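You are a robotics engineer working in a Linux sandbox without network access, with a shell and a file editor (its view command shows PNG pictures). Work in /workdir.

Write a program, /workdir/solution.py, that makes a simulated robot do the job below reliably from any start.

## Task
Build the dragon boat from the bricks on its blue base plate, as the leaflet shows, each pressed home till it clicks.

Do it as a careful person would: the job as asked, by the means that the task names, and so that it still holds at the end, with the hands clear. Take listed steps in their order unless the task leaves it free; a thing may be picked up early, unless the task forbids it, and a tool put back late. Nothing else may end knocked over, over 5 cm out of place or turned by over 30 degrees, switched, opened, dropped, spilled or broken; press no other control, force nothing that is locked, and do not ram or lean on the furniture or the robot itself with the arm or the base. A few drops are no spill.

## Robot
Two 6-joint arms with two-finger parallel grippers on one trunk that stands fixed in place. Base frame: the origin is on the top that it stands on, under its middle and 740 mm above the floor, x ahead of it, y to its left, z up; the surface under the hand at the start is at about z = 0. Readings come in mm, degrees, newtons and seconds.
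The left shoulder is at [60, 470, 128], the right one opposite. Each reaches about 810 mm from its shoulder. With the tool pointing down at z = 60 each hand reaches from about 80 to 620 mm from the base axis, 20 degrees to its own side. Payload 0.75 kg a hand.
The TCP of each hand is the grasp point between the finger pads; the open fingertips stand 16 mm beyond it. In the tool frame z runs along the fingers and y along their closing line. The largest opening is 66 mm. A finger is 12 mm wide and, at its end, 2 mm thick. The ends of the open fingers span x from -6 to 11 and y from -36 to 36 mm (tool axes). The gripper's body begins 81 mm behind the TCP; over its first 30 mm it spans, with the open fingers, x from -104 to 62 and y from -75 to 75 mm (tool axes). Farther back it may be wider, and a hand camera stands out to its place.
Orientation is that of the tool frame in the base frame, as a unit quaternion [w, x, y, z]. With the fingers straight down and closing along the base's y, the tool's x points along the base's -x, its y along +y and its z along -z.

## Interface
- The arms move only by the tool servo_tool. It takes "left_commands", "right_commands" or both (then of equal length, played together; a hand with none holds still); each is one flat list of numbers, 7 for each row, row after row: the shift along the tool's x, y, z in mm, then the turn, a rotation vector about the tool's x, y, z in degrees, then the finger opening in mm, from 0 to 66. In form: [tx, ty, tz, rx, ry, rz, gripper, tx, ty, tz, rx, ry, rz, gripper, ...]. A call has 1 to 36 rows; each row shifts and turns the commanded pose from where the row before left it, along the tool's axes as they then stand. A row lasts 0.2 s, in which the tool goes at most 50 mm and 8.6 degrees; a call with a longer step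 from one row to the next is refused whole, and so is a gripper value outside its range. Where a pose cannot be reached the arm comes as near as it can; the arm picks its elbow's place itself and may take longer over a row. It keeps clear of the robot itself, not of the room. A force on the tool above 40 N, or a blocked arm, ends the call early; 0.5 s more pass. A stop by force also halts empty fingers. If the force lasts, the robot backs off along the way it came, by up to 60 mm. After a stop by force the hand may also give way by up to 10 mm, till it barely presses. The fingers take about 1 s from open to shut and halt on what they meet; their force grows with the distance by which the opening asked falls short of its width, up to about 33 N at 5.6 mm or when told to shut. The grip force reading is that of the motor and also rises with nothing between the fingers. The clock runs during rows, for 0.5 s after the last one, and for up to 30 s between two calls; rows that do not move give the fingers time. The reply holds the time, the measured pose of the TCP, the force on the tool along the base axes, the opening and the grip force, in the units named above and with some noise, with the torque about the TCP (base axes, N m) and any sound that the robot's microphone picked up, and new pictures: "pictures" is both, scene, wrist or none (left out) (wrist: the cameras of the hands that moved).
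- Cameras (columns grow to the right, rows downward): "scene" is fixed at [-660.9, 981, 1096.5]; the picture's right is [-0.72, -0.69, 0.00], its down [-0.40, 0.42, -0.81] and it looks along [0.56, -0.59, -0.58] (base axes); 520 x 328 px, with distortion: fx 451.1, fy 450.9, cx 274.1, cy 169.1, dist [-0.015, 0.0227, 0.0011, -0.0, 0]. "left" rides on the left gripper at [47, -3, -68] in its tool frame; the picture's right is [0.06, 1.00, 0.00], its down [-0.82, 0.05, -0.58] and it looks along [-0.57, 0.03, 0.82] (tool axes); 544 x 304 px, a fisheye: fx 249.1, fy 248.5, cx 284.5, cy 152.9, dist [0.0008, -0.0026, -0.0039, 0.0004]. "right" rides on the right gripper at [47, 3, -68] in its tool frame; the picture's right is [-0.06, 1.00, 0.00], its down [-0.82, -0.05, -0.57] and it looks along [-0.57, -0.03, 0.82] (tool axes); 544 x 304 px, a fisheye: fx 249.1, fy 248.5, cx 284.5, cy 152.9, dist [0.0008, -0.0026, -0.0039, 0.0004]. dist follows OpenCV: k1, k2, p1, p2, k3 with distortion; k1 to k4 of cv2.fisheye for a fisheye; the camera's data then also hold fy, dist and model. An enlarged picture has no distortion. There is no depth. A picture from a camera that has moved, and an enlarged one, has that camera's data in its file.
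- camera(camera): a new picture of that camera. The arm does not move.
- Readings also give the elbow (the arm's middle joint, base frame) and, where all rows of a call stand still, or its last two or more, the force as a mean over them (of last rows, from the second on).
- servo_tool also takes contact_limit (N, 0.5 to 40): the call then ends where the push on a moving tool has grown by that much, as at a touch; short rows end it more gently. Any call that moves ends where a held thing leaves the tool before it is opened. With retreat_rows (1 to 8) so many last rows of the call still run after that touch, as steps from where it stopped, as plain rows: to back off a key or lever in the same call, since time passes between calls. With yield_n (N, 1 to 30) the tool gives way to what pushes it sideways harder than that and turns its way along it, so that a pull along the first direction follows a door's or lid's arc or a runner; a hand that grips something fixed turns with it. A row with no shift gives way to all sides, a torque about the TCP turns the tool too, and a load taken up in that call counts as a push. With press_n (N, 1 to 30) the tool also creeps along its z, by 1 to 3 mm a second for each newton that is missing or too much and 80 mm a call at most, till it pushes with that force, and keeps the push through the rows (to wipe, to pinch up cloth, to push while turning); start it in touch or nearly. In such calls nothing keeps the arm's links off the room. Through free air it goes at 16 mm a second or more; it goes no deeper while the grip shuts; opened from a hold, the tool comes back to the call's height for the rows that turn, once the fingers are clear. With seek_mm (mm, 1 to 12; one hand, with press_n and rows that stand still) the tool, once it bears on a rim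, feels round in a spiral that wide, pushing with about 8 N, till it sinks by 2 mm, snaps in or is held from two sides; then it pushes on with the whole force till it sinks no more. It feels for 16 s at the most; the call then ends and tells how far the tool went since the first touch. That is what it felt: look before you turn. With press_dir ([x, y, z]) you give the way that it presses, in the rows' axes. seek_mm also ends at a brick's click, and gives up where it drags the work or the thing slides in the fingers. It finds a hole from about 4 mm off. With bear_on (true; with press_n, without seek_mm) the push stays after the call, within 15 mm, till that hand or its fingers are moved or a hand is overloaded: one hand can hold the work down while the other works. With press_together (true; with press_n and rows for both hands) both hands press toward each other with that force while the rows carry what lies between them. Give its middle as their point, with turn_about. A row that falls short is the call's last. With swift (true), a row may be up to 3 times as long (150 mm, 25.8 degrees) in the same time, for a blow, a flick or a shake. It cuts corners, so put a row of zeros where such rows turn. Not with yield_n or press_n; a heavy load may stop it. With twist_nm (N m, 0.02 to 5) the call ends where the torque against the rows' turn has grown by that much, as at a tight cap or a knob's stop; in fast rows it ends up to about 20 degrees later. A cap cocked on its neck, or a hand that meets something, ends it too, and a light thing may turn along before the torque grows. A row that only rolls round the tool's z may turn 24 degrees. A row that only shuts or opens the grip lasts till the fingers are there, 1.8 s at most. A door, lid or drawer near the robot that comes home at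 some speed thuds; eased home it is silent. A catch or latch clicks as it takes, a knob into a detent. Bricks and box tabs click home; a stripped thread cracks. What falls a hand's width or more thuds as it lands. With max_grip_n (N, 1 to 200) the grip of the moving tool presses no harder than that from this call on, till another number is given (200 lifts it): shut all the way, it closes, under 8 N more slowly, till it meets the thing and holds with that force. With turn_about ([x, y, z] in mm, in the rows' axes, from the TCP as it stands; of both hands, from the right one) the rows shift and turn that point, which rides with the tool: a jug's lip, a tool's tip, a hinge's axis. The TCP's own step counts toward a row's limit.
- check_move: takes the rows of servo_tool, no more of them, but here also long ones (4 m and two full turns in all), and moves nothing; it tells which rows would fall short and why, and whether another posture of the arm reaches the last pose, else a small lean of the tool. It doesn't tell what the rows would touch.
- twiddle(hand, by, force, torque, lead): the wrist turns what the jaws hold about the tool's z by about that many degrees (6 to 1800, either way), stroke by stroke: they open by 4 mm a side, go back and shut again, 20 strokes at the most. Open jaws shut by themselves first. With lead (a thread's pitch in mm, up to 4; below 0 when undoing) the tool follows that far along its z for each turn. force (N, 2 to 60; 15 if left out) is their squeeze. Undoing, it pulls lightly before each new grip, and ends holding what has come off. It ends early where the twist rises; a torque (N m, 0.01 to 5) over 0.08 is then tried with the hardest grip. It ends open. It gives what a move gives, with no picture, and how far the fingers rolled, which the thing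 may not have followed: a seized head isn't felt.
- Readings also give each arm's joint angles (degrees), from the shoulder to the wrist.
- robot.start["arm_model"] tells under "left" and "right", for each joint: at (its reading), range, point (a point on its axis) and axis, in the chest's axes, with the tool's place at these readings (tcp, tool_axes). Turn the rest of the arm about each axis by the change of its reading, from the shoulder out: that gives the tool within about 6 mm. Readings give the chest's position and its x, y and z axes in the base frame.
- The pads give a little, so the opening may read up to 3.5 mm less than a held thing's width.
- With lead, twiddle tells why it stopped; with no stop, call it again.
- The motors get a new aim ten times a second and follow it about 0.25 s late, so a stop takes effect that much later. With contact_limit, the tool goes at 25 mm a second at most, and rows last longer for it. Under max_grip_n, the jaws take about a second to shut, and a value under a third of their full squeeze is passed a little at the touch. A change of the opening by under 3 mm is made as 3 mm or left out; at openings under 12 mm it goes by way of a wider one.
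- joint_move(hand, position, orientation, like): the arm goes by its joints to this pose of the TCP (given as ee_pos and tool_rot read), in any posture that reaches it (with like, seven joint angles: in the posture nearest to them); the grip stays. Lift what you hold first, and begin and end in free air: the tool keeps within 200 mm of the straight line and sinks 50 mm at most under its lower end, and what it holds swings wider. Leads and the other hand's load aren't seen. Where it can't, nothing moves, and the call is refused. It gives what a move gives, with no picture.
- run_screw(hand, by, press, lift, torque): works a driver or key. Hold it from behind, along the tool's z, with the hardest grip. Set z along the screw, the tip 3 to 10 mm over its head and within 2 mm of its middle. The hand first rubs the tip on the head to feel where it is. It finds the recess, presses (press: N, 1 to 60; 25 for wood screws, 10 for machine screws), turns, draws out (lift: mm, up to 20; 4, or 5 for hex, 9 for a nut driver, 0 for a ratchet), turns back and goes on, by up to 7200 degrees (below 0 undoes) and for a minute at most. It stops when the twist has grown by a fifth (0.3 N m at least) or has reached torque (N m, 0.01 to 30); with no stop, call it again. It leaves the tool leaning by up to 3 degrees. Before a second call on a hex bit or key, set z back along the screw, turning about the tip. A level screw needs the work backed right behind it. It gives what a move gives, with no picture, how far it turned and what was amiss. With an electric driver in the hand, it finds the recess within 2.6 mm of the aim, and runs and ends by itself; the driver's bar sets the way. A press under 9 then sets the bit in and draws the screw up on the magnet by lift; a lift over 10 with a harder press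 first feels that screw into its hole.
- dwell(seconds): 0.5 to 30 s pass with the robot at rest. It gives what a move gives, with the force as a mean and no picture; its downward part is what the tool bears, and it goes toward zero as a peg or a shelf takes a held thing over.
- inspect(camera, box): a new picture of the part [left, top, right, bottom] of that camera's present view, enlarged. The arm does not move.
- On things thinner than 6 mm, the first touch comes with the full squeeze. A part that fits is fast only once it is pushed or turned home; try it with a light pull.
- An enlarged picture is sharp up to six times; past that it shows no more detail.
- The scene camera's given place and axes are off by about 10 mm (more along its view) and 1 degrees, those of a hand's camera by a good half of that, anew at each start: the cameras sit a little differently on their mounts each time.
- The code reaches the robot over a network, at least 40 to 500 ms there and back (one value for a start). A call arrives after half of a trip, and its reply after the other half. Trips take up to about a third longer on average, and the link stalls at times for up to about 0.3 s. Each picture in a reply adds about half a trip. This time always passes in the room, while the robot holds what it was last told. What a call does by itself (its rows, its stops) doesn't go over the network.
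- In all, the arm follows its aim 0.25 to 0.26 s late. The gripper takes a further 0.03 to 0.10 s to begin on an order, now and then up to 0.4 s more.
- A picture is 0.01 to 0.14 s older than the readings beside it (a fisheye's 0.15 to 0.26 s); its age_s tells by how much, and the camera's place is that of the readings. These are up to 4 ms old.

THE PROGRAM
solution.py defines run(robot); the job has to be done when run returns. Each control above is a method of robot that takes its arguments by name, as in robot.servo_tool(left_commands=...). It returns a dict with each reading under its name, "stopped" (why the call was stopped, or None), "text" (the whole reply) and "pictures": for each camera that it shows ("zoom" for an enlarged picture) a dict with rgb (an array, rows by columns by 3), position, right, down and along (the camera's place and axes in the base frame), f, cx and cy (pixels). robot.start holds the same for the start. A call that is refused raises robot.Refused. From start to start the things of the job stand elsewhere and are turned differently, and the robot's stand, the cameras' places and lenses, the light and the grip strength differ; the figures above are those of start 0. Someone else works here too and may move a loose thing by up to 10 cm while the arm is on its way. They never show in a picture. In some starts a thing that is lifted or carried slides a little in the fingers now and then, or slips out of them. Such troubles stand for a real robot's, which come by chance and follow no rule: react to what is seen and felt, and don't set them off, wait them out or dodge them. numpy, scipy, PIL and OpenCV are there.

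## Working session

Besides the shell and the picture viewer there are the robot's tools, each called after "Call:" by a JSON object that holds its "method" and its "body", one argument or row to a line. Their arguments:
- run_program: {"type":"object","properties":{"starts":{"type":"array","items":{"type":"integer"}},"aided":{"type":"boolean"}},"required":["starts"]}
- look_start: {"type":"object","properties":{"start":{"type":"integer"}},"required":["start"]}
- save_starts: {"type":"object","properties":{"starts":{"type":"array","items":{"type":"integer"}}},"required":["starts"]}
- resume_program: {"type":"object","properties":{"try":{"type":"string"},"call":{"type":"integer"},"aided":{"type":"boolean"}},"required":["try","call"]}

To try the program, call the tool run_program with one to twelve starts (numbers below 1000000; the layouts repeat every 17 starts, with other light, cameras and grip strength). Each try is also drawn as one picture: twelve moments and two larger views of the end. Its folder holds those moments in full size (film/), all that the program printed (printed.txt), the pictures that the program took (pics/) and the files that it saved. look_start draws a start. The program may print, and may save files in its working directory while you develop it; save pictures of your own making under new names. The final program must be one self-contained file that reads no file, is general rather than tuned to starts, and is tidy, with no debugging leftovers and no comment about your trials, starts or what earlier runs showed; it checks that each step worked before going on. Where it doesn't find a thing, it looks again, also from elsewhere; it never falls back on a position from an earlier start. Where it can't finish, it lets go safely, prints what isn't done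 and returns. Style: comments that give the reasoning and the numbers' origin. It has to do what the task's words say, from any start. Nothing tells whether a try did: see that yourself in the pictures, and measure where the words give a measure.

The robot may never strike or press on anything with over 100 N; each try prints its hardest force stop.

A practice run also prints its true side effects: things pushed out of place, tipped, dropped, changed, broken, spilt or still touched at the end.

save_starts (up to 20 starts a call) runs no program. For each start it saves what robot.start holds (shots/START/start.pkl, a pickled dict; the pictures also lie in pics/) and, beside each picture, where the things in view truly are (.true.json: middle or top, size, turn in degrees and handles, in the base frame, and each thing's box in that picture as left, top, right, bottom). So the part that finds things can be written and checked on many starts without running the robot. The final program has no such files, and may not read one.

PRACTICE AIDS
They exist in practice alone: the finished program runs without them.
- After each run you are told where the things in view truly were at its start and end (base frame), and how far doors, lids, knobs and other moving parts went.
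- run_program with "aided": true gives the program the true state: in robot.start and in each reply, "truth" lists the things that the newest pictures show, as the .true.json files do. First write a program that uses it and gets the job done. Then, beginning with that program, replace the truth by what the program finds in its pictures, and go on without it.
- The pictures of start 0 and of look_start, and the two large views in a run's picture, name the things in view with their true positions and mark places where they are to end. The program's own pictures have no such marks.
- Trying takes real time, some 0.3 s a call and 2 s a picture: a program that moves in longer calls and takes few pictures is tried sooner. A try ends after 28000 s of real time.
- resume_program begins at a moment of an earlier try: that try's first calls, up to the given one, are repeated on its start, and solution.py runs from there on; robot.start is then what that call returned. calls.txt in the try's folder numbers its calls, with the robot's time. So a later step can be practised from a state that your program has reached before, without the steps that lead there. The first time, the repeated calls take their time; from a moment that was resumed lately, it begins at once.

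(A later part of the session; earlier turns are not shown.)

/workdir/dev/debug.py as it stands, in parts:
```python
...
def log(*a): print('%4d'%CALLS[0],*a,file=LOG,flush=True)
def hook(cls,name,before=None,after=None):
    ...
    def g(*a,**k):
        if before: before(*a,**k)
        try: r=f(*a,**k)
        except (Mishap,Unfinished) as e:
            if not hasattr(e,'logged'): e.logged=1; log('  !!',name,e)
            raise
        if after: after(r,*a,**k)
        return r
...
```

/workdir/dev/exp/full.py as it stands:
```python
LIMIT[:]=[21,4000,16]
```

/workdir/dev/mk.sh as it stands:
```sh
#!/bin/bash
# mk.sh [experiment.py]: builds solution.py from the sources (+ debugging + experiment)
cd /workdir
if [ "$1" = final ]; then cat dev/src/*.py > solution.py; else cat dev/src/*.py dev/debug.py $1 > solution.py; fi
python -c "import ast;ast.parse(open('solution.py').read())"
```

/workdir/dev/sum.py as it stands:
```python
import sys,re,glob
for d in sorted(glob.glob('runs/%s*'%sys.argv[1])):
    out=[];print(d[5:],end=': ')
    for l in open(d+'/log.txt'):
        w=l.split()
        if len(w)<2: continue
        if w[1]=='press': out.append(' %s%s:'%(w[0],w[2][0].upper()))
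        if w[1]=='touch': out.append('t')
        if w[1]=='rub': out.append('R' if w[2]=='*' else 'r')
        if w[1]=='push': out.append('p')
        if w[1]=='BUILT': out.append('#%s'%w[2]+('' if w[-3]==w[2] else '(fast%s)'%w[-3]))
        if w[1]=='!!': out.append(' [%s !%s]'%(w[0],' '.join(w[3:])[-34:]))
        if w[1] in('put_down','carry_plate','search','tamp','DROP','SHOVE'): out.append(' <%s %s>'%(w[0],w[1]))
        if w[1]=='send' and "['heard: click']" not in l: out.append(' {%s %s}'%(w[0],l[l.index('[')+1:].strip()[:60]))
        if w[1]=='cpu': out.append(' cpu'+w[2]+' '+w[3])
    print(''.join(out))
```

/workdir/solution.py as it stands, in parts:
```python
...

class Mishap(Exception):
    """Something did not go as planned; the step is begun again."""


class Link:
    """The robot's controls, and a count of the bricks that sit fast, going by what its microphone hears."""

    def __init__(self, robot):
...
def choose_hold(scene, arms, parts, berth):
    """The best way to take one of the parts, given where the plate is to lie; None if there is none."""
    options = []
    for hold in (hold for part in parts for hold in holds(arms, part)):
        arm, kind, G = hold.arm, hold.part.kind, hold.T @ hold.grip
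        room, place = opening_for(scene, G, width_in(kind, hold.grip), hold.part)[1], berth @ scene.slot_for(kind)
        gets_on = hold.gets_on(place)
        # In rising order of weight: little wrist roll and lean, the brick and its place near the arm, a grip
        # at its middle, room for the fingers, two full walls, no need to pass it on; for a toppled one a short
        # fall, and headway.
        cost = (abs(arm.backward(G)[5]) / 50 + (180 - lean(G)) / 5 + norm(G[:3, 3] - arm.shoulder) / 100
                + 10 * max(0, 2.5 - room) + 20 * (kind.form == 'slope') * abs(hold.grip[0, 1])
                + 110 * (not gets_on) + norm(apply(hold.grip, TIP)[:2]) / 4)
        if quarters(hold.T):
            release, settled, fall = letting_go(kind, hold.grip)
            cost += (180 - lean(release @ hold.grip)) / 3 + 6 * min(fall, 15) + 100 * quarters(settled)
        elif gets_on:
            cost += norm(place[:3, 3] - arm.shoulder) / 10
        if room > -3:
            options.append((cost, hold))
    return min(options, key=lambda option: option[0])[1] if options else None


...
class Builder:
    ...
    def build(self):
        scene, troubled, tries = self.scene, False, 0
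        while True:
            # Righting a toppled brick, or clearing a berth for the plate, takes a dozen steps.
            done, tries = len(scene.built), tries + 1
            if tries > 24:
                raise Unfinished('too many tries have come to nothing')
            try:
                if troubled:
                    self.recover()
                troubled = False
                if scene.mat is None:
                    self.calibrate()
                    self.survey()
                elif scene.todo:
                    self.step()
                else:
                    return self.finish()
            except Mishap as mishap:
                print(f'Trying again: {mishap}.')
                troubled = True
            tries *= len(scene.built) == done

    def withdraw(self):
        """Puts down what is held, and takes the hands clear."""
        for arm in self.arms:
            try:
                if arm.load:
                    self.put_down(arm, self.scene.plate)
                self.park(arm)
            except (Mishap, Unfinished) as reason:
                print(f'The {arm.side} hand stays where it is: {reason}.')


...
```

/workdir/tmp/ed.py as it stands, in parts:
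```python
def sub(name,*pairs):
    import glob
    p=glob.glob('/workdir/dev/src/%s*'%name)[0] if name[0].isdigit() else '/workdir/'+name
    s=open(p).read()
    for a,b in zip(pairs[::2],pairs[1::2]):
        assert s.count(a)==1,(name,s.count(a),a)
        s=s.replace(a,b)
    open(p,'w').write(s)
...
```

```bash
cd /workdir; cat dev/ed.py; cat > tmp/ed30.py <<'EOF'
exec(open('/workdir/dev/ed.py').read())
import glob
# uniform blank lines between the files
for n,f in enumerate(sorted(glob.glob('/workdir/dev/src/*.py'))):
    s=open(f).read().strip('\n')+'\n'
    open(f,'w').write(('\n\n' if n else '')+s)
EOF
python tmp/ed30.py; dev/mk.sh final; awk 'length>120{print FILENAME": "FNR": "length}' solution.py
python - <<'EOF'
import ast,re,collections
s=open('/workdir/solution.py').read()
t=ast.parse(s)
names=collections.Counter(re.findall(r'[A-Za-z_][A-Za-z_0-9]*',re.sub(r'#.*','',s)))
for n in ast.walk(t):
    if isinstance(n,(ast.FunctionDef,ast.ClassDef)) and names[n.name]<2: print('unused',n.name)
for n in t.body:
    if isinstance(n,ast.Assign):
        for x in ast.walk(n.targets[0]):
            if isinstance(x,ast.Name) and names[x.id]<2: print('unused const',x.id)
# unused locals and arguments
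for f in ast.walk(t):
    if isinstance(f,ast.FunctionDef):
        st={x.id for x in ast.walk(f) if isinstance(x,ast.Name) and isinstance(x.ctx,ast.Store)}|{a.arg for a in f.args.args}
        ld={x.id for x in ast.walk(f) if isinstance(x,ast.Name) and isinstance(x.ctx,ast.Load)}
        u=st-ld-{'_','self'}
        if u: print(f.name,u)
EOF
grep -n -i -E "trial|start [0-9]|run [0-9]|earlier run|debug|layout" solution.py
```

```text
def sub(name,*pairs):
    import glob
    p=glob.glob('/workdir/dev/src/%s*'%name)[0] if name[0].isdigit() else '/workdir/'+name
    s=open(p).read()
    for a,b in zip(pairs[::2],pairs[1::2]):
        assert s.count(a)==1,(name,s.count(a),a)
        s=s.replace(a,b)
    open(p,'w').write(s)
def between(name,a,b,new):
    import glob
    p=glob.glob('/workdir/dev/src/%s*'%name)[0] if name[0].isdigit() else '/workdir/'+name
    s=open(p).read(); assert s.count(a)==1,(name,s.count(a),a)
    i=s.index(a); j=len(s) if b is None else s.index(b,i)
    open(p,'w').write(s[:i]+new+s[j:])
clues {'known'}
```

```bash
cd /workdir; cat > tmp/ed31.py <<'EOF'
exec(open('/workdir/dev/ed.py').read())
sub('70','''        # In rising order of weight: little wrist roll and lean, the brick and its place near the arm, a grip
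        # at its middle, room for the fingers, two full walls, no need to pass it on; for a toppled one a short
        # fall, and headway.
''','''        # In rising order of weight: little wrist roll and lean, the brick and its place near the arm, a grip
        # at its middle, room for the fingers, two full walls, and as few detours as may be; for a toppled one
        # a short fall, and ending nearer upright.
''')
sub('40','''class Mishap(Exception):
    """Something did not go as planned; the step is begun again."""
''','''class Mishap(Exception):
    """Something did not go as planned; the step is begun again."""


# A picture that shows nothing usable leaves the arithmetic with empty arrays; that is a mishap too.
MISHAPS = (Mishap, ValueError, IndexError, cv2.error)
''')
sub('80','except Mishap as mishap:','except MISHAPS as mishap:','except (Mishap, Unfinished) as reason:','except (*MISHAPS, Unfinished) as reason:')
sub('dev/debug.py','''        except (Mishap,Unfinished) as e:
            if not hasattr(e,'logged'): e.logged=1; log('  !!',name,e)''','''        except (*MISHAPS,Unfinished) as e:
            if not hasattr(e,'logged'):
                e.logged=1; log('  !!',name,e)
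                if not isinstance(e,(Mishap,Unfinished)):
                    import traceback; log('TRACE',traceback.format_exc())''')
EOF
python tmp/ed31.py; head -12 dev/src/10_geom.py; cp -r dev/src dev/src_030; dev/mk.sh dev/exp/full.py; python -c "
import solution" ; rm -f log.txt; ls; python -c "
print([(s,s%17) for s in (67,109,79,76,53,56,63,65,69,72,77,68)])"
```

```text
import copy
import itertools

import cv2
import numpy as np
from scipy.ndimage import binary_fill_holes
from scipy.optimize import least_squares
from scipy.spatial.transform import Rotation


# ---------------------------------------------------------------- rigid poses
# A pose is a 4x4 matrix; lengths are mm, and angles degrees unless said otherwise.
dev
pics
runs
shots
solution.py
start0
tmp
[(67, 16), (109, 7), (79, 11), (76, 8), (53, 2), (56, 5), (63, 12), (65, 14), (69, 1), (72, 4), (77, 9), (68, 0)]
```

Call:
{"method": "run_program", "body": {
  "starts": [67,109,79,76,53,56,63,65,69,72,77,68]
}}

```text
start 67: the program ran to its end; ended at 2350 s after 1109 calls; force stops 0; side effects: none; picture: runs/030_start67/film.png
truly, at the start (base frame, mm): blue base plate middle [159.0, -115.0, 14.0], turned -98.0 degrees; red two-by-four brick middle [340.0, 128.0, 21.0], turned -173.0 degrees; red two-by-two brick middle [422.0, -27.0, 21.0], turned -73.0 degrees; red two-by-four brick middle [222.0, 116.0, 21.0], turned 62.0 degrees; yellow two-by-four brick middle [438.0, -164.0, 21.0], turned 56.0 degrees; yellow two-by-four brick middle [371.0, 26.0, 21.0], turned -91.0 degrees; yellow two-by-four brick middle [378.0, -326.0, 21.0], turned -173.0 degrees; brown two-by-six building plate middle [172.0, -309.0, 14.0], turned 34.0 degrees; brown two-by-six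 building plate middle [374.0, -139.0, 14.0], turned 90.0 degrees; white two-by-two brick middle [223.0, 308.0, 21.0], turned -48.0 degrees; white two-by-two brick middle [410.0, 158.0, 21.0], turned 119.0 degrees; green two-by-two brick middle [316.0, -5.0, 21.0], turned 91.0 degrees; green two-by-two brick middle [151.0, 213.0, 18.0], turned 120.0 degrees; beige round brick middle [319.0, -70.0, 21.0], turned 38.0 degrees; beige round brick middle [427.0, 93.0, 21.0], turned 23.0 degrees; green two-by-two sloped brick middle [152.0, 136.0, 18.0], turned 118.0 degrees
truly, at the end (base frame, mm): blue base plate middle [202.0, -40.0, 14.0], turned -90.0 degrees; red two-by-four brick middle [202.0, -88.0, 27.0], turned 90.0 degrees; red two-by-two brick middle [202.0, -40.0, 27.0], turned -180.0 degrees; red two-by-four brick middle [202.0, 8.0, 27.0], turned 90.0 degrees; yellow two-by-four brick middle [203.0, -104.0, 46.0], turned 90.0 degrees; yellow two-by-four brick middle [202.0, 24.0, 46.0], turned -90.0 degrees; yellow two-by-four brick middle [202.0, -40.0, 46.0], turned 90.0 degrees; brown two-by-six building plate middle [202.0, -56.0, 59.0], turned -180.0 degrees; brown two-by-six building plate middle [202.0, -8.0, 59.0], turned 0.0 degrees; white two-by-two brick middle [202.0, -8.0, 72.0], turned -90.0 degrees; white two-by-two brick middle [202.0, -56.0, 72.0], turned -90.0 degrees; green two-by-two brick middle [202.0, 40.0, 66.0], turned 90.0 degrees; green two-by-two brick middle [202.0, -119.0, 85.0], turned 0.0 degrees; beige round brick middle [202.0, -8.0, 91.0], turned -90.0 degrees; beige round brick middle [202.0, -56.0, 91.0], turned -90.0 degrees; green two-by-two sloped brick middle [202.0, 40.0, 85.0], turned -90.0 degrees
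The dragon boat is built.

start 109: the program ran to its end; ended at 1910 s after 883 calls; force stops 0; side effects: none; picture: runs/030_start109/film.png
truly, at the start (base frame, mm): blue base plate middle [221.0, -2.0, 14.0], turned 90.0 degrees; red two-by-four brick middle [314.0, 196.0, 21.0], turned 88.0 degrees; red two-by-two brick middle [310.0, -222.0, 21.0], turned 41.0 degrees; red two-by-four brick middle [157.0, 183.0, 20.0], turned 174.0 degrees; yellow two-by-four brick middle [386.0, -182.0, 21.0], turned 35.0 degrees; yellow two-by-four brick middle [347.0, 47.0, 21.0], turned -13.0 degrees; yellow two-by-four brick middle [317.0, -303.0, 21.0], turned 129.0 degrees; brown two-by-six building plate middle [179.0, -205.0, 14.0], turned 126.0 degrees; brown two-by-six building plate middle [374.0, -89.0, 14.0], turned 90.0 degrees; white two-by-two brick middle [248.0, 206.0, 21.0], turned 30.0 degrees; white two-by-two brick middle [441.0, 185.0, 21.0], turned 72.0 degrees; green two-by-two brick middle [459.0, 132.0, 21.0], turned 78.0 degrees; green two-by-two brick middle [197.0, 240.0, 21.0], turned 2.0 degrees; beige round brick middle [371.0, 151.0, 21.0], turned 91.0 degrees; beige round brick middle [442.0, -9.0, 21.0], turned 92.0 degrees; green two-by-two sloped brick middle [374.0, 347.0, 21.0], turned -138.0 degrees
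truly, at the end (base frame, mm): blue base plate middle [219.0, 2.0, 14.0], turned 90.0 degrees; red two-by-four brick middle [219.0, 50.0, 27.0], turned -89.0 degrees; red two-by-two brick middle [219.0, 2.0, 27.0], turned -89.0 degrees; red two-by-four brick middle [220.0, -46.0, 27.0], turned -89.0 degrees; yellow two-by-four brick middle [219.0, 2.0, 46.0], turned -90.0 degrees; yellow two-by-four brick middle [219.0, 66.0, 46.0], turned 90.0 degrees; yellow two-by-four brick middle [220.0, -62.0, 46.0], turned -90.0 degrees; brown two-by-six building plate middle [219.0, 34.0, 59.0], turned 1.0 degrees; brown two-by-six building plate middle [219.0, -14.0, 59.0], turned 0.0 degrees; white two-by-two brick middle [219.0, 34.0, 72.0], turned -179.0 degrees; white two-by-two brick middle [219.0, -14.0, 72.0], turned -179.0 degrees; green two-by-two brick middle [220.0, -78.0, 85.0], turned 91.0 degrees; green two-by-two brick middle [218.0, 82.0, 66.0], turned -180.0 degrees; beige round brick middle [219.0, 34.0, 91.0], turned -90.0 degrees; beige round brick middle [219.0, -14.0, 91.0], turned -89.0 degrees; green two-by-two sloped brick middle [218.0, 82.0, 85.0], turned -90.0 degrees
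Trying again: the white 2x2 brick is not where it was seen.
The dragon boat is built.

start 79: the program ran to its end; ended at 2121 s after 946 calls; force stops 0; side effects: none; picture: runs/030_start79/film.png
truly, at the start (base frame, mm): blue base plate middle [159.0, 148.0, 14.0], turned 172.0 degrees; red two-by-four brick middle [314.0, 96.0, 21.0], turned 89.0 degrees; red two-by-two brick middle [455.0, -239.0, 21.0], turned 23.0 degrees; red two-by-four brick middle [316.0, 257.0, 21.0], turned 177.0 degrees; yellow two-by-four brick middle [365.0, -313.0, 21.0], turned -143.0 degrees; yellow two-by-four brick middle [385.0, -37.0, 21.0], turned -35.0 degrees; yellow two-by-four brick middle [328.0, -421.0, 21.0], turned 13.0 degrees; brown two-by-six building plate middle [200.0, -80.0, 14.0], turned -83.0 degrees; brown two-by-six building plate middle [426.0, -115.0, 14.0], turned 8.0 degrees; white two-by-two brick middle [393.0, 247.0, 21.0], turned -118.0 degrees; white two-by-two brick middle [363.0, 72.0, 21.0], turned 81.0 degrees; green two-by-two brick middle [312.0, -71.0, 21.0], turned 95.0 degrees; green two-by-two brick middle [207.0, 246.0, 21.0], turned -116.0 degrees; beige round brick middle [440.0, 79.0, 21.0], turned 148.0 degrees; green two-by-two sloped brick middle [441.0, 147.0, 21.0], turned -169.0 degrees; green two-by-two brick middle [313.0, -117.0, 21.0], turned -88.0 degrees
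truly, at the end (base frame, mm): blue base plate middle [203.0, 0.0, 14.0], turned 90.0 degrees; red two-by-four brick middle [203.0, -48.0, 27.0], turned -90.0 degrees; red two-by-two brick middle [203.0, 0.0, 27.0], turned 180.0 degrees; red two-by-four brick middle [203.0, 48.0, 27.0], turned -90.0 degrees; yellow two-by-four brick middle [203.0, -64.0, 46.0], turned 90.0 degrees; yellow two-by-four brick middle [203.0, 64.0, 46.0], turned -90.0 degrees; yellow two-by-four brick middle [203.0, 0.0, 46.0], turned 90.0 degrees; brown two-by-six building plate middle [203.0, -16.0, 59.0], turned 180.0 degrees; brown two-by-six building plate middle [203.0, 32.0, 59.0], turned 0.0 degrees; white two-by-two brick middle [203.0, 32.0, 72.0], turned 0.0 degrees; white two-by-two brick middle [203.0, -16.0, 72.0], turned 180.0 degrees; green two-by-two brick middle [203.0, -80.0, 85.0], turned -90.0 degrees; green two-by-two brick middle [203.0, 80.0, 66.0], turned 0.0 degrees; beige round brick middle [203.0, -16.0, 91.0], turned -180.0 degrees; beige round brick middle [203.0, 32.0, 91.0], turned -90.0 degrees; green two-by-two sloped brick middle [203.0, 80.0, 85.0], turned -90.0 degrees
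Trying again: the orange 1x2 brick is not where it was seen.
The dragon boat is built.

start 76: the program ran to its end; ended at 1621 s after 823 calls; force stops 0; side effects: none; picture: runs/030_start76/film.png
truly, at the start (base frame, mm): blue base plate middle [186.0, 27.0, 14.0], turned 117.0 degrees; red two-by-four brick middle [371.0, 151.0, 21.0], turned 92.0 degrees; red two-by-two brick middle [338.0, -150.0, 21.0], turned -79.0 degrees; red two-by-four brick middle [222.0, 185.0, 21.0], turned 7.0 degrees; yellow two-by-four brick middle [428.0, -155.0, 21.0], turned 173.0 degrees; yellow two-by-four brick middle [433.0, -54.0, 21.0], turned 144.0 degrees; yellow two-by-four brick middle [406.0, -227.0, 21.0], turned -11.0 degrees; brown two-by-six building plate middle [190.0, -140.0, 14.0], turned -15.0 degrees; brown two-by-six building plate middle [367.0, -71.0, 14.0], turned 90.0 degrees; white two-by-two brick middle [179.0, 354.0, 21.0], turned -168.0 degrees; white two-by-two brick middle [361.0, 74.0, 21.0], turned -170.0 degrees; green two-by-two brick middle [318.0, -21.0, 21.0], turned 4.0 degrees; green two-by-two brick middle [240.0, 317.0, 21.0], turned 170.0 degrees; beige round brick middle [440.0, 135.0, 21.0], turned -55.0 degrees; beige round brick middle [366.0, 21.0, 21.0], turned 91.0 degrees; green two-by-two sloped brick middle [326.0, 347.0, 21.0], turned -160.0 degrees
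truly, at the end (base frame, mm): blue base plate middle [197.0, 8.0, 14.0], turned 91.0 degrees; red two-by-four brick middle [198.0, -40.0, 27.0], turned -89.0 degrees; red two-by-two brick middle [197.0, 8.0, 27.0], turned 1.0 degrees; red two-by-four brick middle [197.0, 56.0, 27.0], turned 91.0 degrees; yellow two-by-four brick middle [198.0, -56.0, 46.0], turned -89.0 degrees; yellow two-by-four brick middle [196.0, 72.0, 46.0], turned -89.0 degrees; yellow two-by-four brick middle [197.0, 8.0, 46.0], turned 91.0 degrees; brown two-by-six building plate middle [197.0, -7.0, 59.0], turned -179.0 degrees; brown two-by-six building plate middle [197.0, 40.0, 59.0], turned 1.0 degrees; white two-by-two brick middle [197.0, -8.0, 72.0], turned -179.0 degrees; white two-by-two brick middle [197.0, 40.0, 72.0], turned 0.0 degrees; green two-by-two brick middle [198.0, -72.0, 66.0], turned -179.0 degrees; green two-by-two brick middle [196.0, 88.0, 66.0], turned -89.0 degrees; beige round brick middle [197.0, 40.0, 91.0], turned 90.0 degrees; beige round brick middle [197.0, -8.0, 91.0], turned -89.0 degrees; green two-by-two sloped brick middle [196.0, 88.0, 85.0], turned -89.0 degrees
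The dragon boat is built.

start 53: the program ran to its end; ended at 1748 s after 860 calls; force stops 0; side effects: none; picture: runs/030_start53/film.png
truly, at the start (base frame, mm): blue base plate middle [221.0, -2.0, 14.0], turned 90.0 degrees; red two-by-four brick middle [314.0, 196.0, 21.0], turned 88.0 degrees; red two-by-two brick middle [455.0, -130.0, 21.0], turned 70.0 degrees; red two-by-four brick middle [349.0, 338.0, 21.0], turned -10.0 degrees; yellow two-by-four brick middle [315.0, -221.0, 21.0], turned 87.0 degrees; yellow two-by-four brick middle [383.0, -115.0, 21.0], turned -80.0 degrees; yellow two-by-four brick middle [266.0, -308.0, 21.0], turned 2.0 degrees; brown two-by-six building plate middle [169.0, -202.0, 14.0], turned 43.0 degrees; brown two-by-six building plate middle [424.0, -45.0, 14.0], turned 180.0 degrees; white two-by-two brick middle [355.0, 267.0, 21.0], turned -89.0 degrees; white two-by-two brick middle [460.0, 12.0, 21.0], turned -165.0 degrees; green two-by-two brick middle [424.0, 75.0, 21.0], turned 103.0 degrees; green two-by-two brick middle [170.0, 218.0, 21.0], turned -164.0 degrees; beige round brick middle [371.0, 151.0, 21.0], turned 91.0 degrees; beige round brick middle [423.0, 145.0, 21.0], turned -33.0 degrees; green two-by-two sloped brick middle [165.0, 279.0, 21.0], turned 67.0 degrees
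truly, at the end (base frame, mm): blue base plate middle [222.0, -5.0, 14.0], turned 90.0 degrees; red two-by-four brick middle [222.0, -53.0, 27.0], turned -90.0 degrees; red two-by-two brick middle [222.0, -5.0, 27.0], turned 90.0 degrees; red two-by-four brick middle [222.0, 43.0, 27.0], turned 90.0 degrees; yellow two-by-four brick middle [222.0, -69.0, 46.0], turned -90.0 degrees; yellow two-by-four brick middle [222.0, 59.0, 46.0], turned 90.0 degrees; yellow two-by-four brick middle [222.0, -5.0, 46.0], turned 90.0 degrees; brown two-by-six building plate middle [222.0, 27.0, 59.0], turned 0.0 degrees; brown two-by-six building plate middle [222.0, -21.0, 59.0], turned 180.0 degrees; white two-by-two brick middle [222.0, 27.0, 72.0], turned 0.0 degrees; white two-by-two brick middle [222.0, -21.0, 72.0], turned 180.0 degrees; green two-by-two brick middle [222.0, -85.0, 85.0], turned 90.0 degrees; green two-by-two brick middle [222.0, 75.0, 66.0], turned 0.0 degrees; beige round brick middle [222.0, -21.0, 91.0], turned -90.0 degrees; beige round brick middle [222.0, 27.0, 91.0], turned 90.0 degrees; green two-by-two sloped brick middle [222.0, 75.0, 85.0], turned -90.0 degrees
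Trying again: the green 2x3 slope is not where it was seen.
The dragon boat is built.

start 56: the program ran to its end; ended at 1741 s after 856 calls; force stops 0; side effects: none; picture: runs/030_start56/film.png
truly, at the start (base frame, mm): blue base plate middle [211.0, 8.0, 14.0], turned 89.0 degrees; red two-by-four brick middle [297.0, 224.0, 21.0], turned -162.0 degrees; red two-by-two brick middle [298.0, -118.0, 21.0], turned 60.0 degrees; red two-by-four brick middle [203.0, 184.0, 21.0], turned -90.0 degrees; yellow two-by-four brick middle [299.0, -214.0, 21.0], turned 85.0 degrees; yellow two-by-four brick middle [309.0, -58.0, 21.0], turned 163.0 degrees; yellow two-by-four brick middle [362.0, -263.0, 21.0], turned -88.0 degrees; brown two-by-six building plate middle [193.0, -204.0, 14.0], turned -25.0 degrees; brown two-by-six building plate middle [426.0, -89.0, 14.0], turned 52.0 degrees; white two-by-two brick middle [268.0, 324.0, 21.0], turned 62.0 degrees; white two-by-two brick middle [421.0, 136.0, 21.0], turned -177.0 degrees; green two-by-two brick middle [342.0, 34.0, 21.0], turned -87.0 degrees; green two-by-two brick middle [357.0, 285.0, 21.0], turned -15.0 degrees; beige round brick middle [445.0, 195.0, 21.0], turned -133.0 degrees; beige round brick middle [418.0, -1.0, 21.0], turned -74.0 degrees; green two-by-two sloped brick middle [447.0, 315.0, 21.0], turned -100.0 degrees
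truly, at the end (base frame, mm): blue base plate middle [210.0, 1.0, 14.0], turned 89.0 degrees; red two-by-four brick middle [209.0, -47.0, 27.0], turned 89.0 degrees; red two-by-two brick middle [210.0, 1.0, 27.0], turned 89.0 degrees; red two-by-four brick middle [211.0, 49.0, 27.0], turned 89.0 degrees; yellow two-by-four brick middle [210.0, 1.0, 46.0], turned 89.0 degrees; yellow two-by-four brick middle [211.0, 65.0, 46.0], turned 89.0 degrees; yellow two-by-four brick middle [208.0, -63.0, 46.0], turned 89.0 degrees; brown two-by-six building plate middle [211.0, 33.0, 59.0], turned 179.0 degrees; brown two-by-six building plate middle [210.0, -15.0, 59.0], turned 179.0 degrees; white two-by-two brick middle [211.0, 33.0, 72.0], turned 179.0 degrees; white two-by-two brick middle [210.0, -15.0, 72.0], turned -1.0 degrees; green two-by-two brick middle [208.0, -79.0, 85.0], turned 89.0 degrees; green two-by-two brick middle [211.0, 81.0, 66.0], turned 89.0 degrees; beige round brick middle [211.0, 33.0, 91.0], turned -91.0 degrees; beige round brick middle [210.0, -15.0, 91.0], turned 89.0 degrees; green two-by-two sloped brick middle [212.0, 81.0, 85.0], turned -91.0 degrees
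The dragon boat is built.

start 63: the program ran to its end; ended at 1544 s after 774 calls; force stops 0; side effects: none; picture: runs/030_start63/film.png
truly, at the start (base frame, mm): blue base plate middle [204.0, 7.0, 14.0], turned 88.0 degrees; red two-by-four brick middle [426.0, 140.0, 21.0], turned -133.0 degrees; red two-by-two brick middle [421.0, -30.0, 21.0], turned -99.0 degrees; red two-by-four brick middle [236.0, 164.0, 21.0], turned 92.0 degrees; yellow two-by-four brick middle [319.0, -185.0, 21.0], turned 92.0 degrees; yellow two-by-four brick middle [421.0, 27.0, 21.0], turned -165.0 degrees; yellow two-by-four brick middle [245.0, -196.0, 21.0], turned -174.0 degrees; brown two-by-six building plate middle [160.0, -238.0, 14.0], turned 60.0 degrees; brown two-by-six building plate middle [354.0, -86.0, 14.0], turned 88.0 degrees; white two-by-two brick middle [325.0, 319.0, 21.0], turned 170.0 degrees; white two-by-two brick middle [364.0, 216.0, 21.0], turned 87.0 degrees; green two-by-two brick middle [300.0, 50.0, 21.0], turned 89.0 degrees; green two-by-two brick middle [183.0, 188.0, 21.0], turned 134.0 degrees; beige round brick middle [306.0, 177.0, 21.0], turned 112.0 degrees; beige round brick middle [438.0, -103.0, 21.0], turned 60.0 degrees; green two-by-two sloped brick middle [433.0, 267.0, 21.0], turned 153.0 degrees
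truly, at the end (base frame, mm): blue base plate middle [205.0, 3.0, 14.0], turned 88.0 degrees; red two-by-four brick middle [204.0, -45.0, 27.0], turned -92.0 degrees; red two-by-two brick middle [205.0, 3.0, 27.0], turned -2.0 degrees; red two-by-four brick middle [206.0, 51.0, 27.0], turned -92.0 degrees; yellow two-by-four brick middle [203.0, -61.0, 46.0], turned -92.0 degrees; yellow two-by-four brick middle [207.0, 67.0, 46.0], turned -92.0 degrees; yellow two-by-four brick middle [205.0, 3.0, 46.0], turned 88.0 degrees; brown two-by-six building plate middle [206.0, 35.0, 59.0], turned -2.0 degrees; brown two-by-six building plate middle [204.0, -13.0, 59.0], turned -2.0 degrees; white two-by-two brick middle [206.0, 35.0, 72.0], turned -92.0 degrees; white two-by-two brick middle [204.0, -13.0, 72.0], turned 178.0 degrees; green two-by-two brick middle [203.0, -77.0, 85.0], turned 179.0 degrees; green two-by-two brick middle [207.0, 83.0, 66.0], turned -92.0 degrees; beige round brick middle [206.0, 35.0, 91.0], turned -92.0 degrees; beige round brick middle [204.0, -13.0, 91.0], turned -92.0 degrees; green two-by-two sloped brick middle [207.0, 83.0, 85.0], turned -92.0 degrees
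Trying again: the green 2x2 brick is not where it was seen.
The dragon boat is built.

start 65: the program ran to its end; ended at 1416 s after 703 calls; force stops 0; side effects: none; picture: runs/030_start65/film.png
truly, at the start (base frame, mm): blue base plate middle [221.0, -2.0, 14.0], turned 90.0 degrees; red two-by-four brick middle [445.0, 46.0, 21.0], turned -129.0 degrees; red two-by-two brick middle [311.0, -151.0, 21.0], turned 92.0 degrees; red two-by-four brick middle [145.0, 203.0, 17.0], turned -82.0 degrees; yellow two-by-four brick middle [315.0, -221.0, 21.0], turned 87.0 degrees; yellow two-by-four brick middle [297.0, 164.0, 21.0], turned 128.0 degrees; yellow two-by-four brick middle [244.0, -309.0, 21.0], turned -166.0 degrees; brown two-by-six building plate middle [162.0, -186.0, 14.0], turned 159.0 degrees; brown two-by-six building plate middle [374.0, -89.0, 14.0], turned 90.0 degrees; white two-by-two brick middle [444.0, 275.0, 21.0], turned -157.0 degrees; white two-by-two brick middle [374.0, 212.0, 21.0], turned 89.0 degrees; green two-by-two brick middle [426.0, 155.0, 21.0], turned -157.0 degrees; green two-by-two brick middle [367.0, 347.0, 21.0], turned -11.0 degrees; beige round brick middle [441.0, -49.0, 21.0], turned -98.0 degrees; beige round brick middle [417.0, -178.0, 21.0], turned 52.0 degrees; green two-by-two sloped brick middle [222.0, 252.0, 21.0], turned -77.0 degrees
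truly, at the end (base frame, mm): blue base plate middle [222.0, -5.0, 14.0], turned 90.0 degrees; red two-by-four brick middle [222.0, -53.0, 27.0], turned -90.0 degrees; red two-by-two brick middle [222.0, -5.0, 27.0], turned -90.0 degrees; red two-by-four brick middle [221.0, 43.0, 27.0], turned 90.0 degrees; yellow two-by-four brick middle [222.0, -69.0, 46.0], turned 90.0 degrees; yellow two-by-four brick middle [221.0, 59.0, 46.0], turned -90.0 degrees; yellow two-by-four brick middle [222.0, -5.0, 46.0], turned 90.0 degrees; brown two-by-six building plate middle [221.0, 27.0, 59.0], turned -180.0 degrees; brown two-by-six building plate middle [222.0, -21.0, 59.0], turned -180.0 degrees; white two-by-two brick middle [222.0, -22.0, 72.0], turned 0.0 degrees; white two-by-two brick middle [221.0, 27.0, 72.0], turned 0.0 degrees; green two-by-two brick middle [222.0, -85.0, 85.0], turned -180.0 degrees; green two-by-two brick middle [221.0, 75.0, 66.0], turned 90.0 degrees; beige round brick middle [222.0, -22.0, 91.0], turned -90.0 degrees; beige round brick middle [221.0, 26.0, 91.0], turned 90.0 degrees; green two-by-two sloped brick middle [221.0, 75.0, 85.0], turned -90.0 degrees
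The dragon boat is built.

start 69: the program ran to its end; ended at 2169 s after 911 calls; force stops 0; side effects: none; picture: runs/030_start69/film.png
truly, at the start (base frame, mm): blue base plate middle [157.0, 25.0, 14.0], turned 103.0 degrees; red two-by-four brick middle [288.0, 222.0, 21.0], turned 110.0 degrees; red two-by-two brick middle [394.0, -89.0, 21.0], turned -158.0 degrees; red two-by-four brick middle [190.0, 346.0, 21.0], turned -156.0 degrees; yellow two-by-four brick middle [317.0, -162.0, 21.0], turned -87.0 degrees; yellow two-by-four brick middle [371.0, 76.0, 21.0], turned -91.0 degrees; yellow two-by-four brick middle [209.0, -153.0, 21.0], turned -96.0 degrees; brown two-by-six building plate middle [150.0, -214.0, 11.0], turned -80.0 degrees; brown two-by-six building plate middle [451.0, -30.0, 14.0], turned 87.0 degrees; white two-by-two brick middle [147.0, 205.0, 17.0], turned -143.0 degrees; white two-by-two brick middle [348.0, 209.0, 21.0], turned -50.0 degrees; green two-by-two brick middle [434.0, 181.0, 21.0], turned 99.0 degrees; green two-by-two brick middle [307.0, 322.0, 21.0], turned 5.0 degrees; beige round brick middle [371.0, 151.0, 21.0], turned 91.0 degrees; beige round brick middle [442.0, 79.0, 21.0], turned -155.0 degrees; green two-by-two sloped brick middle [356.0, 320.0, 21.0], turned -83.0 degrees
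truly, at the end (base frame, mm): blue base plate middle [204.0, -3.0, 14.0], turned 90.0 degrees; red two-by-four brick middle [204.0, 45.0, 27.0], turned -90.0 degrees; red two-by-two brick middle [204.0, -3.0, 27.0], turned 90.0 degrees; red two-by-four brick middle [204.0, -51.0, 27.0], turned 90.0 degrees; yellow two-by-four brick middle [204.0, -67.0, 46.0], turned 90.0 degrees; yellow two-by-four brick middle [204.0, 61.0, 46.0], turned 90.0 degrees; yellow two-by-four brick middle [204.0, -3.0, 46.0], turned 90.0 degrees; brown two-by-six building plate middle [204.0, 30.0, 59.0], turned 180.0 degrees; brown two-by-six building plate middle [204.0, -19.0, 59.0], turned 0.0 degrees; white two-by-two brick middle [203.0, -18.0, 72.0], turned 0.0 degrees; white two-by-two brick middle [203.0, 29.0, 72.0], turned 90.0 degrees; green two-by-two brick middle [204.0, -83.0, 85.0], turned -90.0 degrees; green two-by-two brick middle [204.0, 78.0, 66.0], turned -90.0 degrees; beige round brick middle [203.0, 30.0, 91.0], turned -90.0 degrees; beige round brick middle [203.0, -18.0, 91.0], turned 0.0 degrees; green two-by-two sloped brick middle [204.0, 78.0, 85.0], turned -90.0 degrees
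The dragon boat is built.

start 72: the program ran to its end; ended at 2011 s after 839 calls; force stops 0; side effects: none; picture: runs/030_start72/film.png
truly, at the start (base frame, mm): blue base plate middle [154.0, -22.0, 13.0], turned -101.0 degrees; red two-by-four brick middle [314.0, 146.0, 21.0], turned 89.0 degrees; red two-by-two brick middle [312.0, -89.0, 21.0], turned -134.0 degrees; red two-by-four brick middle [227.0, 141.0, 21.0], turned -12.0 degrees; yellow two-by-four brick middle [315.0, -271.0, 21.0], turned 87.0 degrees; yellow two-by-four brick middle [448.0, -193.0, 21.0], turned 104.0 degrees; yellow two-by-four brick middle [303.0, -350.0, 21.0], turned -149.0 degrees; brown two-by-six building plate middle [187.0, -349.0, 14.0], turned 11.0 degrees; brown two-by-six building plate middle [374.0, -139.0, 14.0], turned 90.0 degrees; white two-by-two brick middle [345.0, 303.0, 21.0], turned 155.0 degrees; white two-by-two brick middle [392.0, -58.0, 21.0], turned 95.0 degrees; green two-by-two brick middle [354.0, 51.0, 21.0], turned -88.0 degrees; green two-by-two brick middle [222.0, 237.0, 21.0], turned -51.0 degrees; beige round brick middle [305.0, -163.0, 21.0], turned 154.0 degrees; beige round brick middle [452.0, -122.0, 21.0], turned -87.0 degrees; green two-by-two sloped brick middle [430.0, 209.0, 21.0], turned 27.0 degrees
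truly, at the end (base frame, mm): blue base plate middle [199.0, -2.0, 14.0], turned -89.0 degrees; red two-by-four brick middle [200.0, -50.0, 27.0], turned -89.0 degrees; red two-by-two brick middle [199.0, -2.0, 27.0], turned -89.0 degrees; red two-by-four brick middle [199.0, 46.0, 27.0], turned 91.0 degrees; yellow two-by-four brick middle [199.0, -2.0, 46.0], turned -89.0 degrees; yellow two-by-four brick middle [200.0, -66.0, 46.0], turned -89.0 degrees; yellow two-by-four brick middle [199.0, 62.0, 46.0], turned 91.0 degrees; brown two-by-six building plate middle [200.0, -18.0, 59.0], turned -179.0 degrees; brown two-by-six building plate middle [199.0, 30.0, 59.0], turned 1.0 degrees; white two-by-two brick middle [199.0, 30.0, 72.0], turned -89.0 degrees; white two-by-two brick middle [200.0, -18.0, 72.0], turned -89.0 degrees; green two-by-two brick middle [200.0, -82.0, 85.0], turned -89.0 degrees; green two-by-two brick middle [199.0, 78.0, 66.0], turned 91.0 degrees; beige round brick middle [199.0, 30.0, 91.0], turned -179.0 degrees; beige round brick middle [200.0, -18.0, 91.0], turned 91.0 degrees; green two-by-two sloped brick middle [199.0, 78.0, 85.0], turned -89.0 degrees
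The dragon boat is built.

start 77: the program ran to its end; ended at 1673 s after 816 calls; force stops 0; side effects: none; picture: runs/030_start77/film.png
truly, at the start (base frame, mm): blue base plate middle [161.0, -12.0, 14.0], turned -66.0 degrees; red two-by-four brick middle [314.0, 196.0, 21.0], turned 88.0 degrees; red two-by-two brick middle [298.0, -9.0, 21.0], turned 120.0 degrees; red two-by-four brick middle [298.0, 282.0, 21.0], turned -51.0 degrees; yellow two-by-four brick middle [377.0, -220.0, 21.0], turned -87.0 degrees; yellow two-by-four brick middle [371.0, 76.0, 21.0], turned -91.0 degrees; yellow two-by-four brick middle [274.0, -242.0, 21.0], turned 177.0 degrees; brown two-by-six building plate middle [149.0, -208.0, 13.0], turned 173.0 degrees; brown two-by-six building plate middle [374.0, -89.0, 14.0], turned 90.0 degrees; white two-by-two brick middle [347.0, 369.0, 21.0], turned -162.0 degrees; white two-by-two brick middle [364.0, 167.0, 21.0], turned 107.0 degrees; green two-by-two brick middle [445.0, -84.0, 21.0], turned -143.0 degrees; green two-by-two brick middle [149.0, 240.0, 17.0], turned 132.0 degrees; beige round brick middle [442.0, 40.0, 21.0], turned -98.0 degrees; beige round brick middle [287.0, 46.0, 21.0], turned -165.0 degrees; green two-by-two sloped brick middle [170.0, 299.0, 21.0], turned -11.0 degrees
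truly, at the end (base frame, mm): blue base plate middle [199.0, 2.0, 14.0], turned -91.0 degrees; red two-by-four brick middle [199.0, -46.0, 27.0], turned -91.0 degrees; red two-by-two brick middle [199.0, 2.0, 27.0], turned -91.0 degrees; red two-by-four brick middle [200.0, 50.0, 27.0], turned 89.0 degrees; yellow two-by-four brick middle [198.0, -62.0, 46.0], turned 89.0 degrees; yellow two-by-four brick middle [200.0, 66.0, 46.0], turned 89.0 degrees; yellow two-by-four brick middle [199.0, 2.0, 46.0], turned -91.0 degrees; brown two-by-six building plate middle [199.0, -14.0, 59.0], turned -1.0 degrees; brown two-by-six building plate middle [200.0, 34.0, 59.0], turned -1.0 degrees; white two-by-two brick middle [200.0, 34.0, 72.0], turned 89.0 degrees; white two-by-two brick middle [199.0, -14.0, 72.0], turned -91.0 degrees; green two-by-two brick middle [198.0, -78.0, 66.0], turned -1.0 degrees; green two-by-two brick middle [198.0, -78.0, 85.0], turned -91.0 degrees; beige round brick middle [199.0, -15.0, 91.0], turned 89.0 degrees; beige round brick middle [200.0, 34.0, 91.0], turned 89.0 degrees; green two-by-two sloped brick middle [200.0, 82.0, 85.0], turned -91.0 degrees
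Trying again: the white 2x2 brick is not where it was seen.
The dragon boat is built.

start 68: the program ran to its end; ended at 1471 s after 745 calls; force stops 0; side effects: none; picture: runs/030_start68/film.png
truly, at the start (base frame, mm): blue base plate middle [221.0, -2.0, 14.0], turned 90.0 degrees; red two-by-four brick middle [314.0, 196.0, 21.0], turned 88.0 degrees; red two-by-two brick middle [409.0, -178.0, 21.0], turned 28.0 degrees; red two-by-four brick middle [229.0, 164.0, 21.0], turned 67.0 degrees; yellow two-by-four brick middle [315.0, -221.0, 21.0], turned 87.0 degrees; yellow two-by-four brick middle [379.0, 150.0, 21.0], turned -154.0 degrees; yellow two-by-four brick middle [398.0, -239.0, 21.0], turned 162.0 degrees; brown two-by-six building plate middle [298.0, -334.0, 14.0], turned 147.0 degrees; brown two-by-six building plate middle [374.0, -89.0, 14.0], turned 90.0 degrees; white two-by-two brick middle [270.0, 267.0, 21.0], turned -86.0 degrees; white two-by-two brick middle [403.0, 212.0, 21.0], turned 68.0 degrees; green two-by-two brick middle [354.0, 48.0, 21.0], turned 168.0 degrees; green two-by-two brick middle [427.0, 264.0, 21.0], turned 2.0 degrees; beige round brick middle [425.0, -13.0, 21.0], turned -70.0 degrees; beige round brick middle [449.0, -91.0, 21.0], turned 129.0 degrees; green two-by-two sloped brick middle [297.0, 360.0, 21.0], turned 138.0 degrees
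truly, at the end (base frame, mm): blue base plate middle [222.0, -8.0, 14.0], turned 91.0 degrees; red two-by-four brick middle [223.0, -56.0, 27.0], turned -89.0 degrees; red two-by-two brick middle [222.0, -8.0, 27.0], turned -90.0 degrees; red two-by-four brick middle [222.0, 40.0, 27.0], turned -89.0 degrees; yellow two-by-four brick middle [222.0, -8.0, 46.0], turned -90.0 degrees; yellow two-by-four brick middle [222.0, 56.0, 46.0], turned 90.0 degrees; yellow two-by-four brick middle [223.0, -72.0, 46.0], turned -90.0 degrees; brown two-by-six building plate middle [222.0, 24.0, 59.0], turned 0.0 degrees; brown two-by-six building plate middle [222.0, -24.0, 59.0], turned 0.0 degrees; white two-by-two brick middle [222.0, 24.0, 72.0], turned 91.0 degrees; white two-by-two brick middle [222.0, -24.0, 72.0], turned -179.0 degrees; green two-by-two brick middle [223.0, -88.0, 85.0], turned 0.0 degrees; green two-by-two brick middle [222.0, 72.0, 66.0], turned 90.0 degrees; beige round brick middle [222.0, -24.0, 91.0], turned -179.0 degrees; beige round brick middle [222.0, 24.0, 91.0], turned -89.0 degrees; green two-by-two sloped brick middle [222.0, 72.0, 85.0], turned -89.0 degrees
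The dragon boat is built.
```

```bash
cd /workdir; python dev/sum.py 030; ls runs/030_start67 | grep -v '^p[0-9]'; ls runs/030_start67/film; grep -h -E "TRACE|pop|thud|!!" runs/030_*/log.txt | cut -c1-200; cat dev/mont.py
```

```text
030_start109:  99L:tRrpp#1 136R:tRrp#2 168L:tRppp#3 210L:tpp#4 238R:tRrrRpp#5 270R:tRrp#6 309R:tRrp#7 340R:tRp#8 371L:tRp#9 398L:tRp#10 [417 !2x2 brick is not where it was seen] <421 search> 434L:tp#11 <465 put_down> 486R:tRrrrrRp#12 519L:tRp#13 545L:tRrp#14 <584 put_down> 605R:tp#15 <640 put_down> 662R:tRrrp#16 <695 put_down> 713L:tRrp#17 746R:tp#18 <773 put_down> 791R:tp#19 <818 put_down> <842 put_down> 864R:tRp#20 cpu71 t1910
030_start53:  101L:tRp#1 138R:tRp#2 175L:tppp#3 <217 put_down> 236L:tRrrrrRp#4 273R:tRrpp#5 315R:tRrp#6 345R:tRrrrrpp#7 384R:tRrp#8 415L:tRrp#9 447L:tRp#10 <484 put_down> 510R:tRp#11 <544 put_down> 566R:tRp#12 593L:tRp#13 625L:tRp#14 651L:tp#15 <692 put_down> 719R:tRrp#16 750L:tRrp#17 775R:tp#18 [794 !2x3 slope is not where it was seen] <798 search> 812R:tp#19 838R:tRp#20 cpu57 t1748
030_start56:  95L:tpp#1 123R:tRp#2 152L:tRrpp#3 <199 put_down> 223L:tRrrrrRrrpp#4 260R:tRrrpp#5 299R:tRrp#6 332R:tRrp#7 366R:tRrp#8 400L:tRrrrrRrrp#9 433L:tp#10 470L:tRp#11 497R:tRp#12 527L:tRrrrrRrpp#13 560L:tRp#14 <587 put_down> 613R:tp#15 <646 put_down> 662R:tRrp#16 693L:tRrp#17 <721 put_down> 745R:tRp#18 <779 put_down> 802R:tRrrrRp#19 836R:tRp#20 cpu54 t1741
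030_start63:  92L:tRrpp#1 136R:tRp#2 169L:tRppp#3 <206 put_down> 225L:tRp#4 256R:tRrrpp#5 288R:tRrp#6 317R:tRrp#7 348R:tRp#8 [366 !2x2 brick is not where it was seen] <370 search> 385L:tRp#9 414L:tRp#10 442L:tRrp#11 472R:tRrp#12 500L:tRrrrppp#13 533L:tp#14 563R:tp#15 593R:tp#16 621L:tRp#17 <646 put_down> 663R:tRp#18 <692 put_down> 712R:tRp#19 740R:tRrp {757 'heard: pop']} <759 tamp>p#20 cpu61 t1544
030_start65:  93L:tpp#1 124R:tRrrpp#2 165L:tRrpp#3 194L:tRp#4 218R:tRrpp#5 252R:tRrp#6 282R:tRrp#7 319R:tp#8 345L:tRp#9 367L:tRp#10 392L:tRp#11 420R:tRp#12 446L:tRpp#13 473R:tRp#14 503R:tRpp#15 <533 put_down> 559R:tRrp#16 585L:tRRp#17 613R:tRp#18 <640 put_down> 659R:tRp#19 686R:tRrp#20 cpu48 t1416
030_start67:  <97 carry_plate> 223L:tRrrpp#1 257R:tRp#2 <288 put_down> <318 put_down> 337R:tRrpp#3 372L:tRp#4 403R:tRrrpp#5 436R:tRrp#6 469R:tRrp#7 <499 put_down> 518R:tRrrp#8 553L:tRp#9 579L:tRRpp#10 <614 put_down> 639R:tRp#11 675R:tRrp#12 <705 put_down> 727L:tRRrrrrpp#13 769R: {778 'heard: pop']}t {782 'heard: click, click']}p#14 <815 put_down> 842R:tR {852 'heard: pop, click']}rp#15 <875 put_down> 903R:tRrp#16 935L:tRrrp#17 <969 put_down> 987R:tRp#18 1022R:tRrrp#19 <1063 put_down> 1085R:tRrp#20 cpu99 t2350
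030_start68:  95L:tRpp#1 122R:tRrp#2 153L:tRrpp#3 190L:tp#4 215R:tRpp#5 250R:tRrrp#6 283R:tRp#7 312R:tRp#8 340L:tRp#9 369L:tRrp#10 400L:tRrp#11 433R:tRrp#12 463L:tRp#13 490R:tp#14 <518 put_down> 539R:tRp#15 <567 put_down> 584R:tRp#16 611L:tRrp#17 <647 put_down> 664R:tp#18 696R:tRrp#19 726R:tRp#20 cpu52 t1471
030_start69:  <107 put_down> <114 carry_plate> 159L:tRpp#1 191R:tRrp#2 <223 put_down> 241L:tRrrrpp#3 278L:tRp#4 313R:tRrppp#5 350R:tRrp#6 382R:tRp#7 <412 put_down> 435R:tRrp#8 461L:tRrrp#9 492L:tRp#10 522L:tRrrrrp#11 <565 put_down> 587R:tp#12 613L:tRRrRpp#13 649L:tp#14 681L:tRp#15 <710 put_down> 733R:tRrrpp#16 765L:tRp#17 <812 put_down> 833R:tRp#18 861R:tRrp#19 889R:tRrp#20 cpu62 t2169
030_start72:  <96 carry_plate> 137L:tRrppp#1 165R:tRp#2 193L:tRRpp#3 228R:tRrp#4 267R:tRrrpp#5 301R:tRp#6 335R:tRp#7 <361 put_down> 377R:tRrp#8 408L:tRrrrp#9 435L:tRp#10 463R:tRrp#11 500R:tRp#12 531L:tRRrp#13 560R:tRrpp#14 597R:tRrrp#15 <631 put_down> 650R:tRp#16 678L:tp#17 <707 put_down> 730R:tRrrp#18 <769 put_down> 794R:tRppp#19 823R:tRp#20 cpu57 t2011
030_start76:  <77 carry_plate> 117L:tRpp#1 146R:tRp#2 180L:tRrpp#3 <224 put_down> 242L:tRp#4 271R:tRppp#5 308R:tRrp#6 343R:tRrrrrRp#7 373R:tRrrp#8 403L:tRp#9 428L:tRRp#10 <455 put_down> 478L:tRp#11 516R:tRrp#12 548L:tRp#13 577L:tRpp#14 610L:tRrp#15 <641 put_down> 660R:tRp#16 686L:tRrrp#17 <718 put_down> 747R:tRp#18 773R:tRpppp#19 801R:tRp#20 cpu55 t1621
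030_start77:  <94 carry_plate> 140L:tRpp#1 166L:tRp#2 199L:tRrrrrpp#3 238L:tRrrp#4 271R:tRppp#5 302R:tRrp#6 337R:tRp#7 369R:tRrp#8 401L:tRrppp#9 430L:tRrrrp#10 [453 !2x2 brick is not where it was seen] <457 search> 472L:tRrp#11 505R:tRp#12 535L:tRrrrrppp#13 567L:tp#14 598L:tRrrp#15 <627 put_down> 653R:tRrp#16 680L:tRp#17 <710 put_down> 734R:tp#18 768R:tpp#19 795R:tRp#20 cpu57 t1673
030_start79:  <92 put_down> <114 put_down> <120 carry_plate> 243L:tRrRrrrrpp#1 277R:tRp#2 313L:tRRpp#3 <352 put_down> 372L:tRp#4 399R:tpp#5 443R:tRrp#6 476R:tRp#7 <506 put_down> 526R:tRrp#8 559L:tRp#9 587L:tRp#10 614L:tRp#11 649R:tRp#12 681L:tRrRpp#13 712L:tRppp#14 <744 put_down> 765R:tRrpp#15 798R:tRp#16 [815 !1x2 brick is not where it was seen] <819 search> 835L:tRrp#17 863R:tRp#18 897R:tRrrrp#19 929R:tRp#20 cpu78 t2121
calls.txt
film
film.png
log.txt
meta.pkl
pics
printed.txt
solution.py
00_0s.png
01_55s.png
02_117s.png
03_206s.png
04_326s.png
05_527s.png
06_809s.png
07_1000s.png
08_1233s.png
09_1518s.png
10_1973s.png
11_2350s.png
 417   !! take the white 2x2 brick is not where it was seen
 794   !! take the green 2x3 slope is not where it was seen
 366   !! take the green 2x2 brick is not where it was seen
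 757    send servo_tool t1507 ['heard: pop']
 778    send servo_tool t1664 ['heard: pop']
 852    send servo_tool t1819 ['heard: pop, click']
 453   !! take the white 2x2 brick is not where it was seen
 815   !! take the orange 1x2 brick is not where it was seen
import cv2, numpy as np, sys
def mont(ims, cols=4, size=400, out='/workdir/tmp/a.png'):
    r=[]
    for i in ims:
        s=size/max(i.shape[:2]); i=cv2.resize(i,None,fx=s,fy=s,interpolation=cv2.INTER_AREA if s<1 else cv2.INTER_CUBIC)
        r.append(np.pad(i,((0,size-i.shape[0]),(0,size-i.shape[1]),(0,0))))
    while len(r)%cols: r.append(r[0]*0)
    cv2.imwrite(out,np.vstack([np.hstack(r[k:k+cols]) for k in range(0,len(r),cols)]))
if __name__=='__main__':
    mont([cv2.imread(f) for f in sys.argv[3:]],int(sys.argv[1]),int(sys.argv[2]))
def scatter(x,y,c=None,size=300,title=''):
    im=np.full((size,size,3),255,np.uint8); x=np.asarray(x,float); y=np.asarray(y,float)
    x0,x1,y0,y1=x.min(),x.max()+1e-9,y.min(),y.max()+1e-9
    P=lambda a,b:(int(15+(a-x0)/(x1-x0)*(size-30)),int(size-15-(b-y0)/(y1-y0)*(size-45)))
    cv2.line(im,P(x0,0),P(x1,0),(200,200,200)); cv2.line(im,P(0,y0),P(0,y1),(200,200,200))
    cols=[(255,0,0),(0,0,255),(0,160,0),(0,0,0),(200,0,200),(0,170,200)]
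    for i,(a,b) in enumerate(zip(x,y)): cv2.circle(im,P(a,b),2,cols[int(c[i])%6] if c is not None else cols[0],-1)
    cv2.putText(im,'%s x %.2f..%.2f y %.2f..%.2f'%(title,x0,x1,y0,y1),(3,14),0,0.4,(0,0,0))
    return im
```

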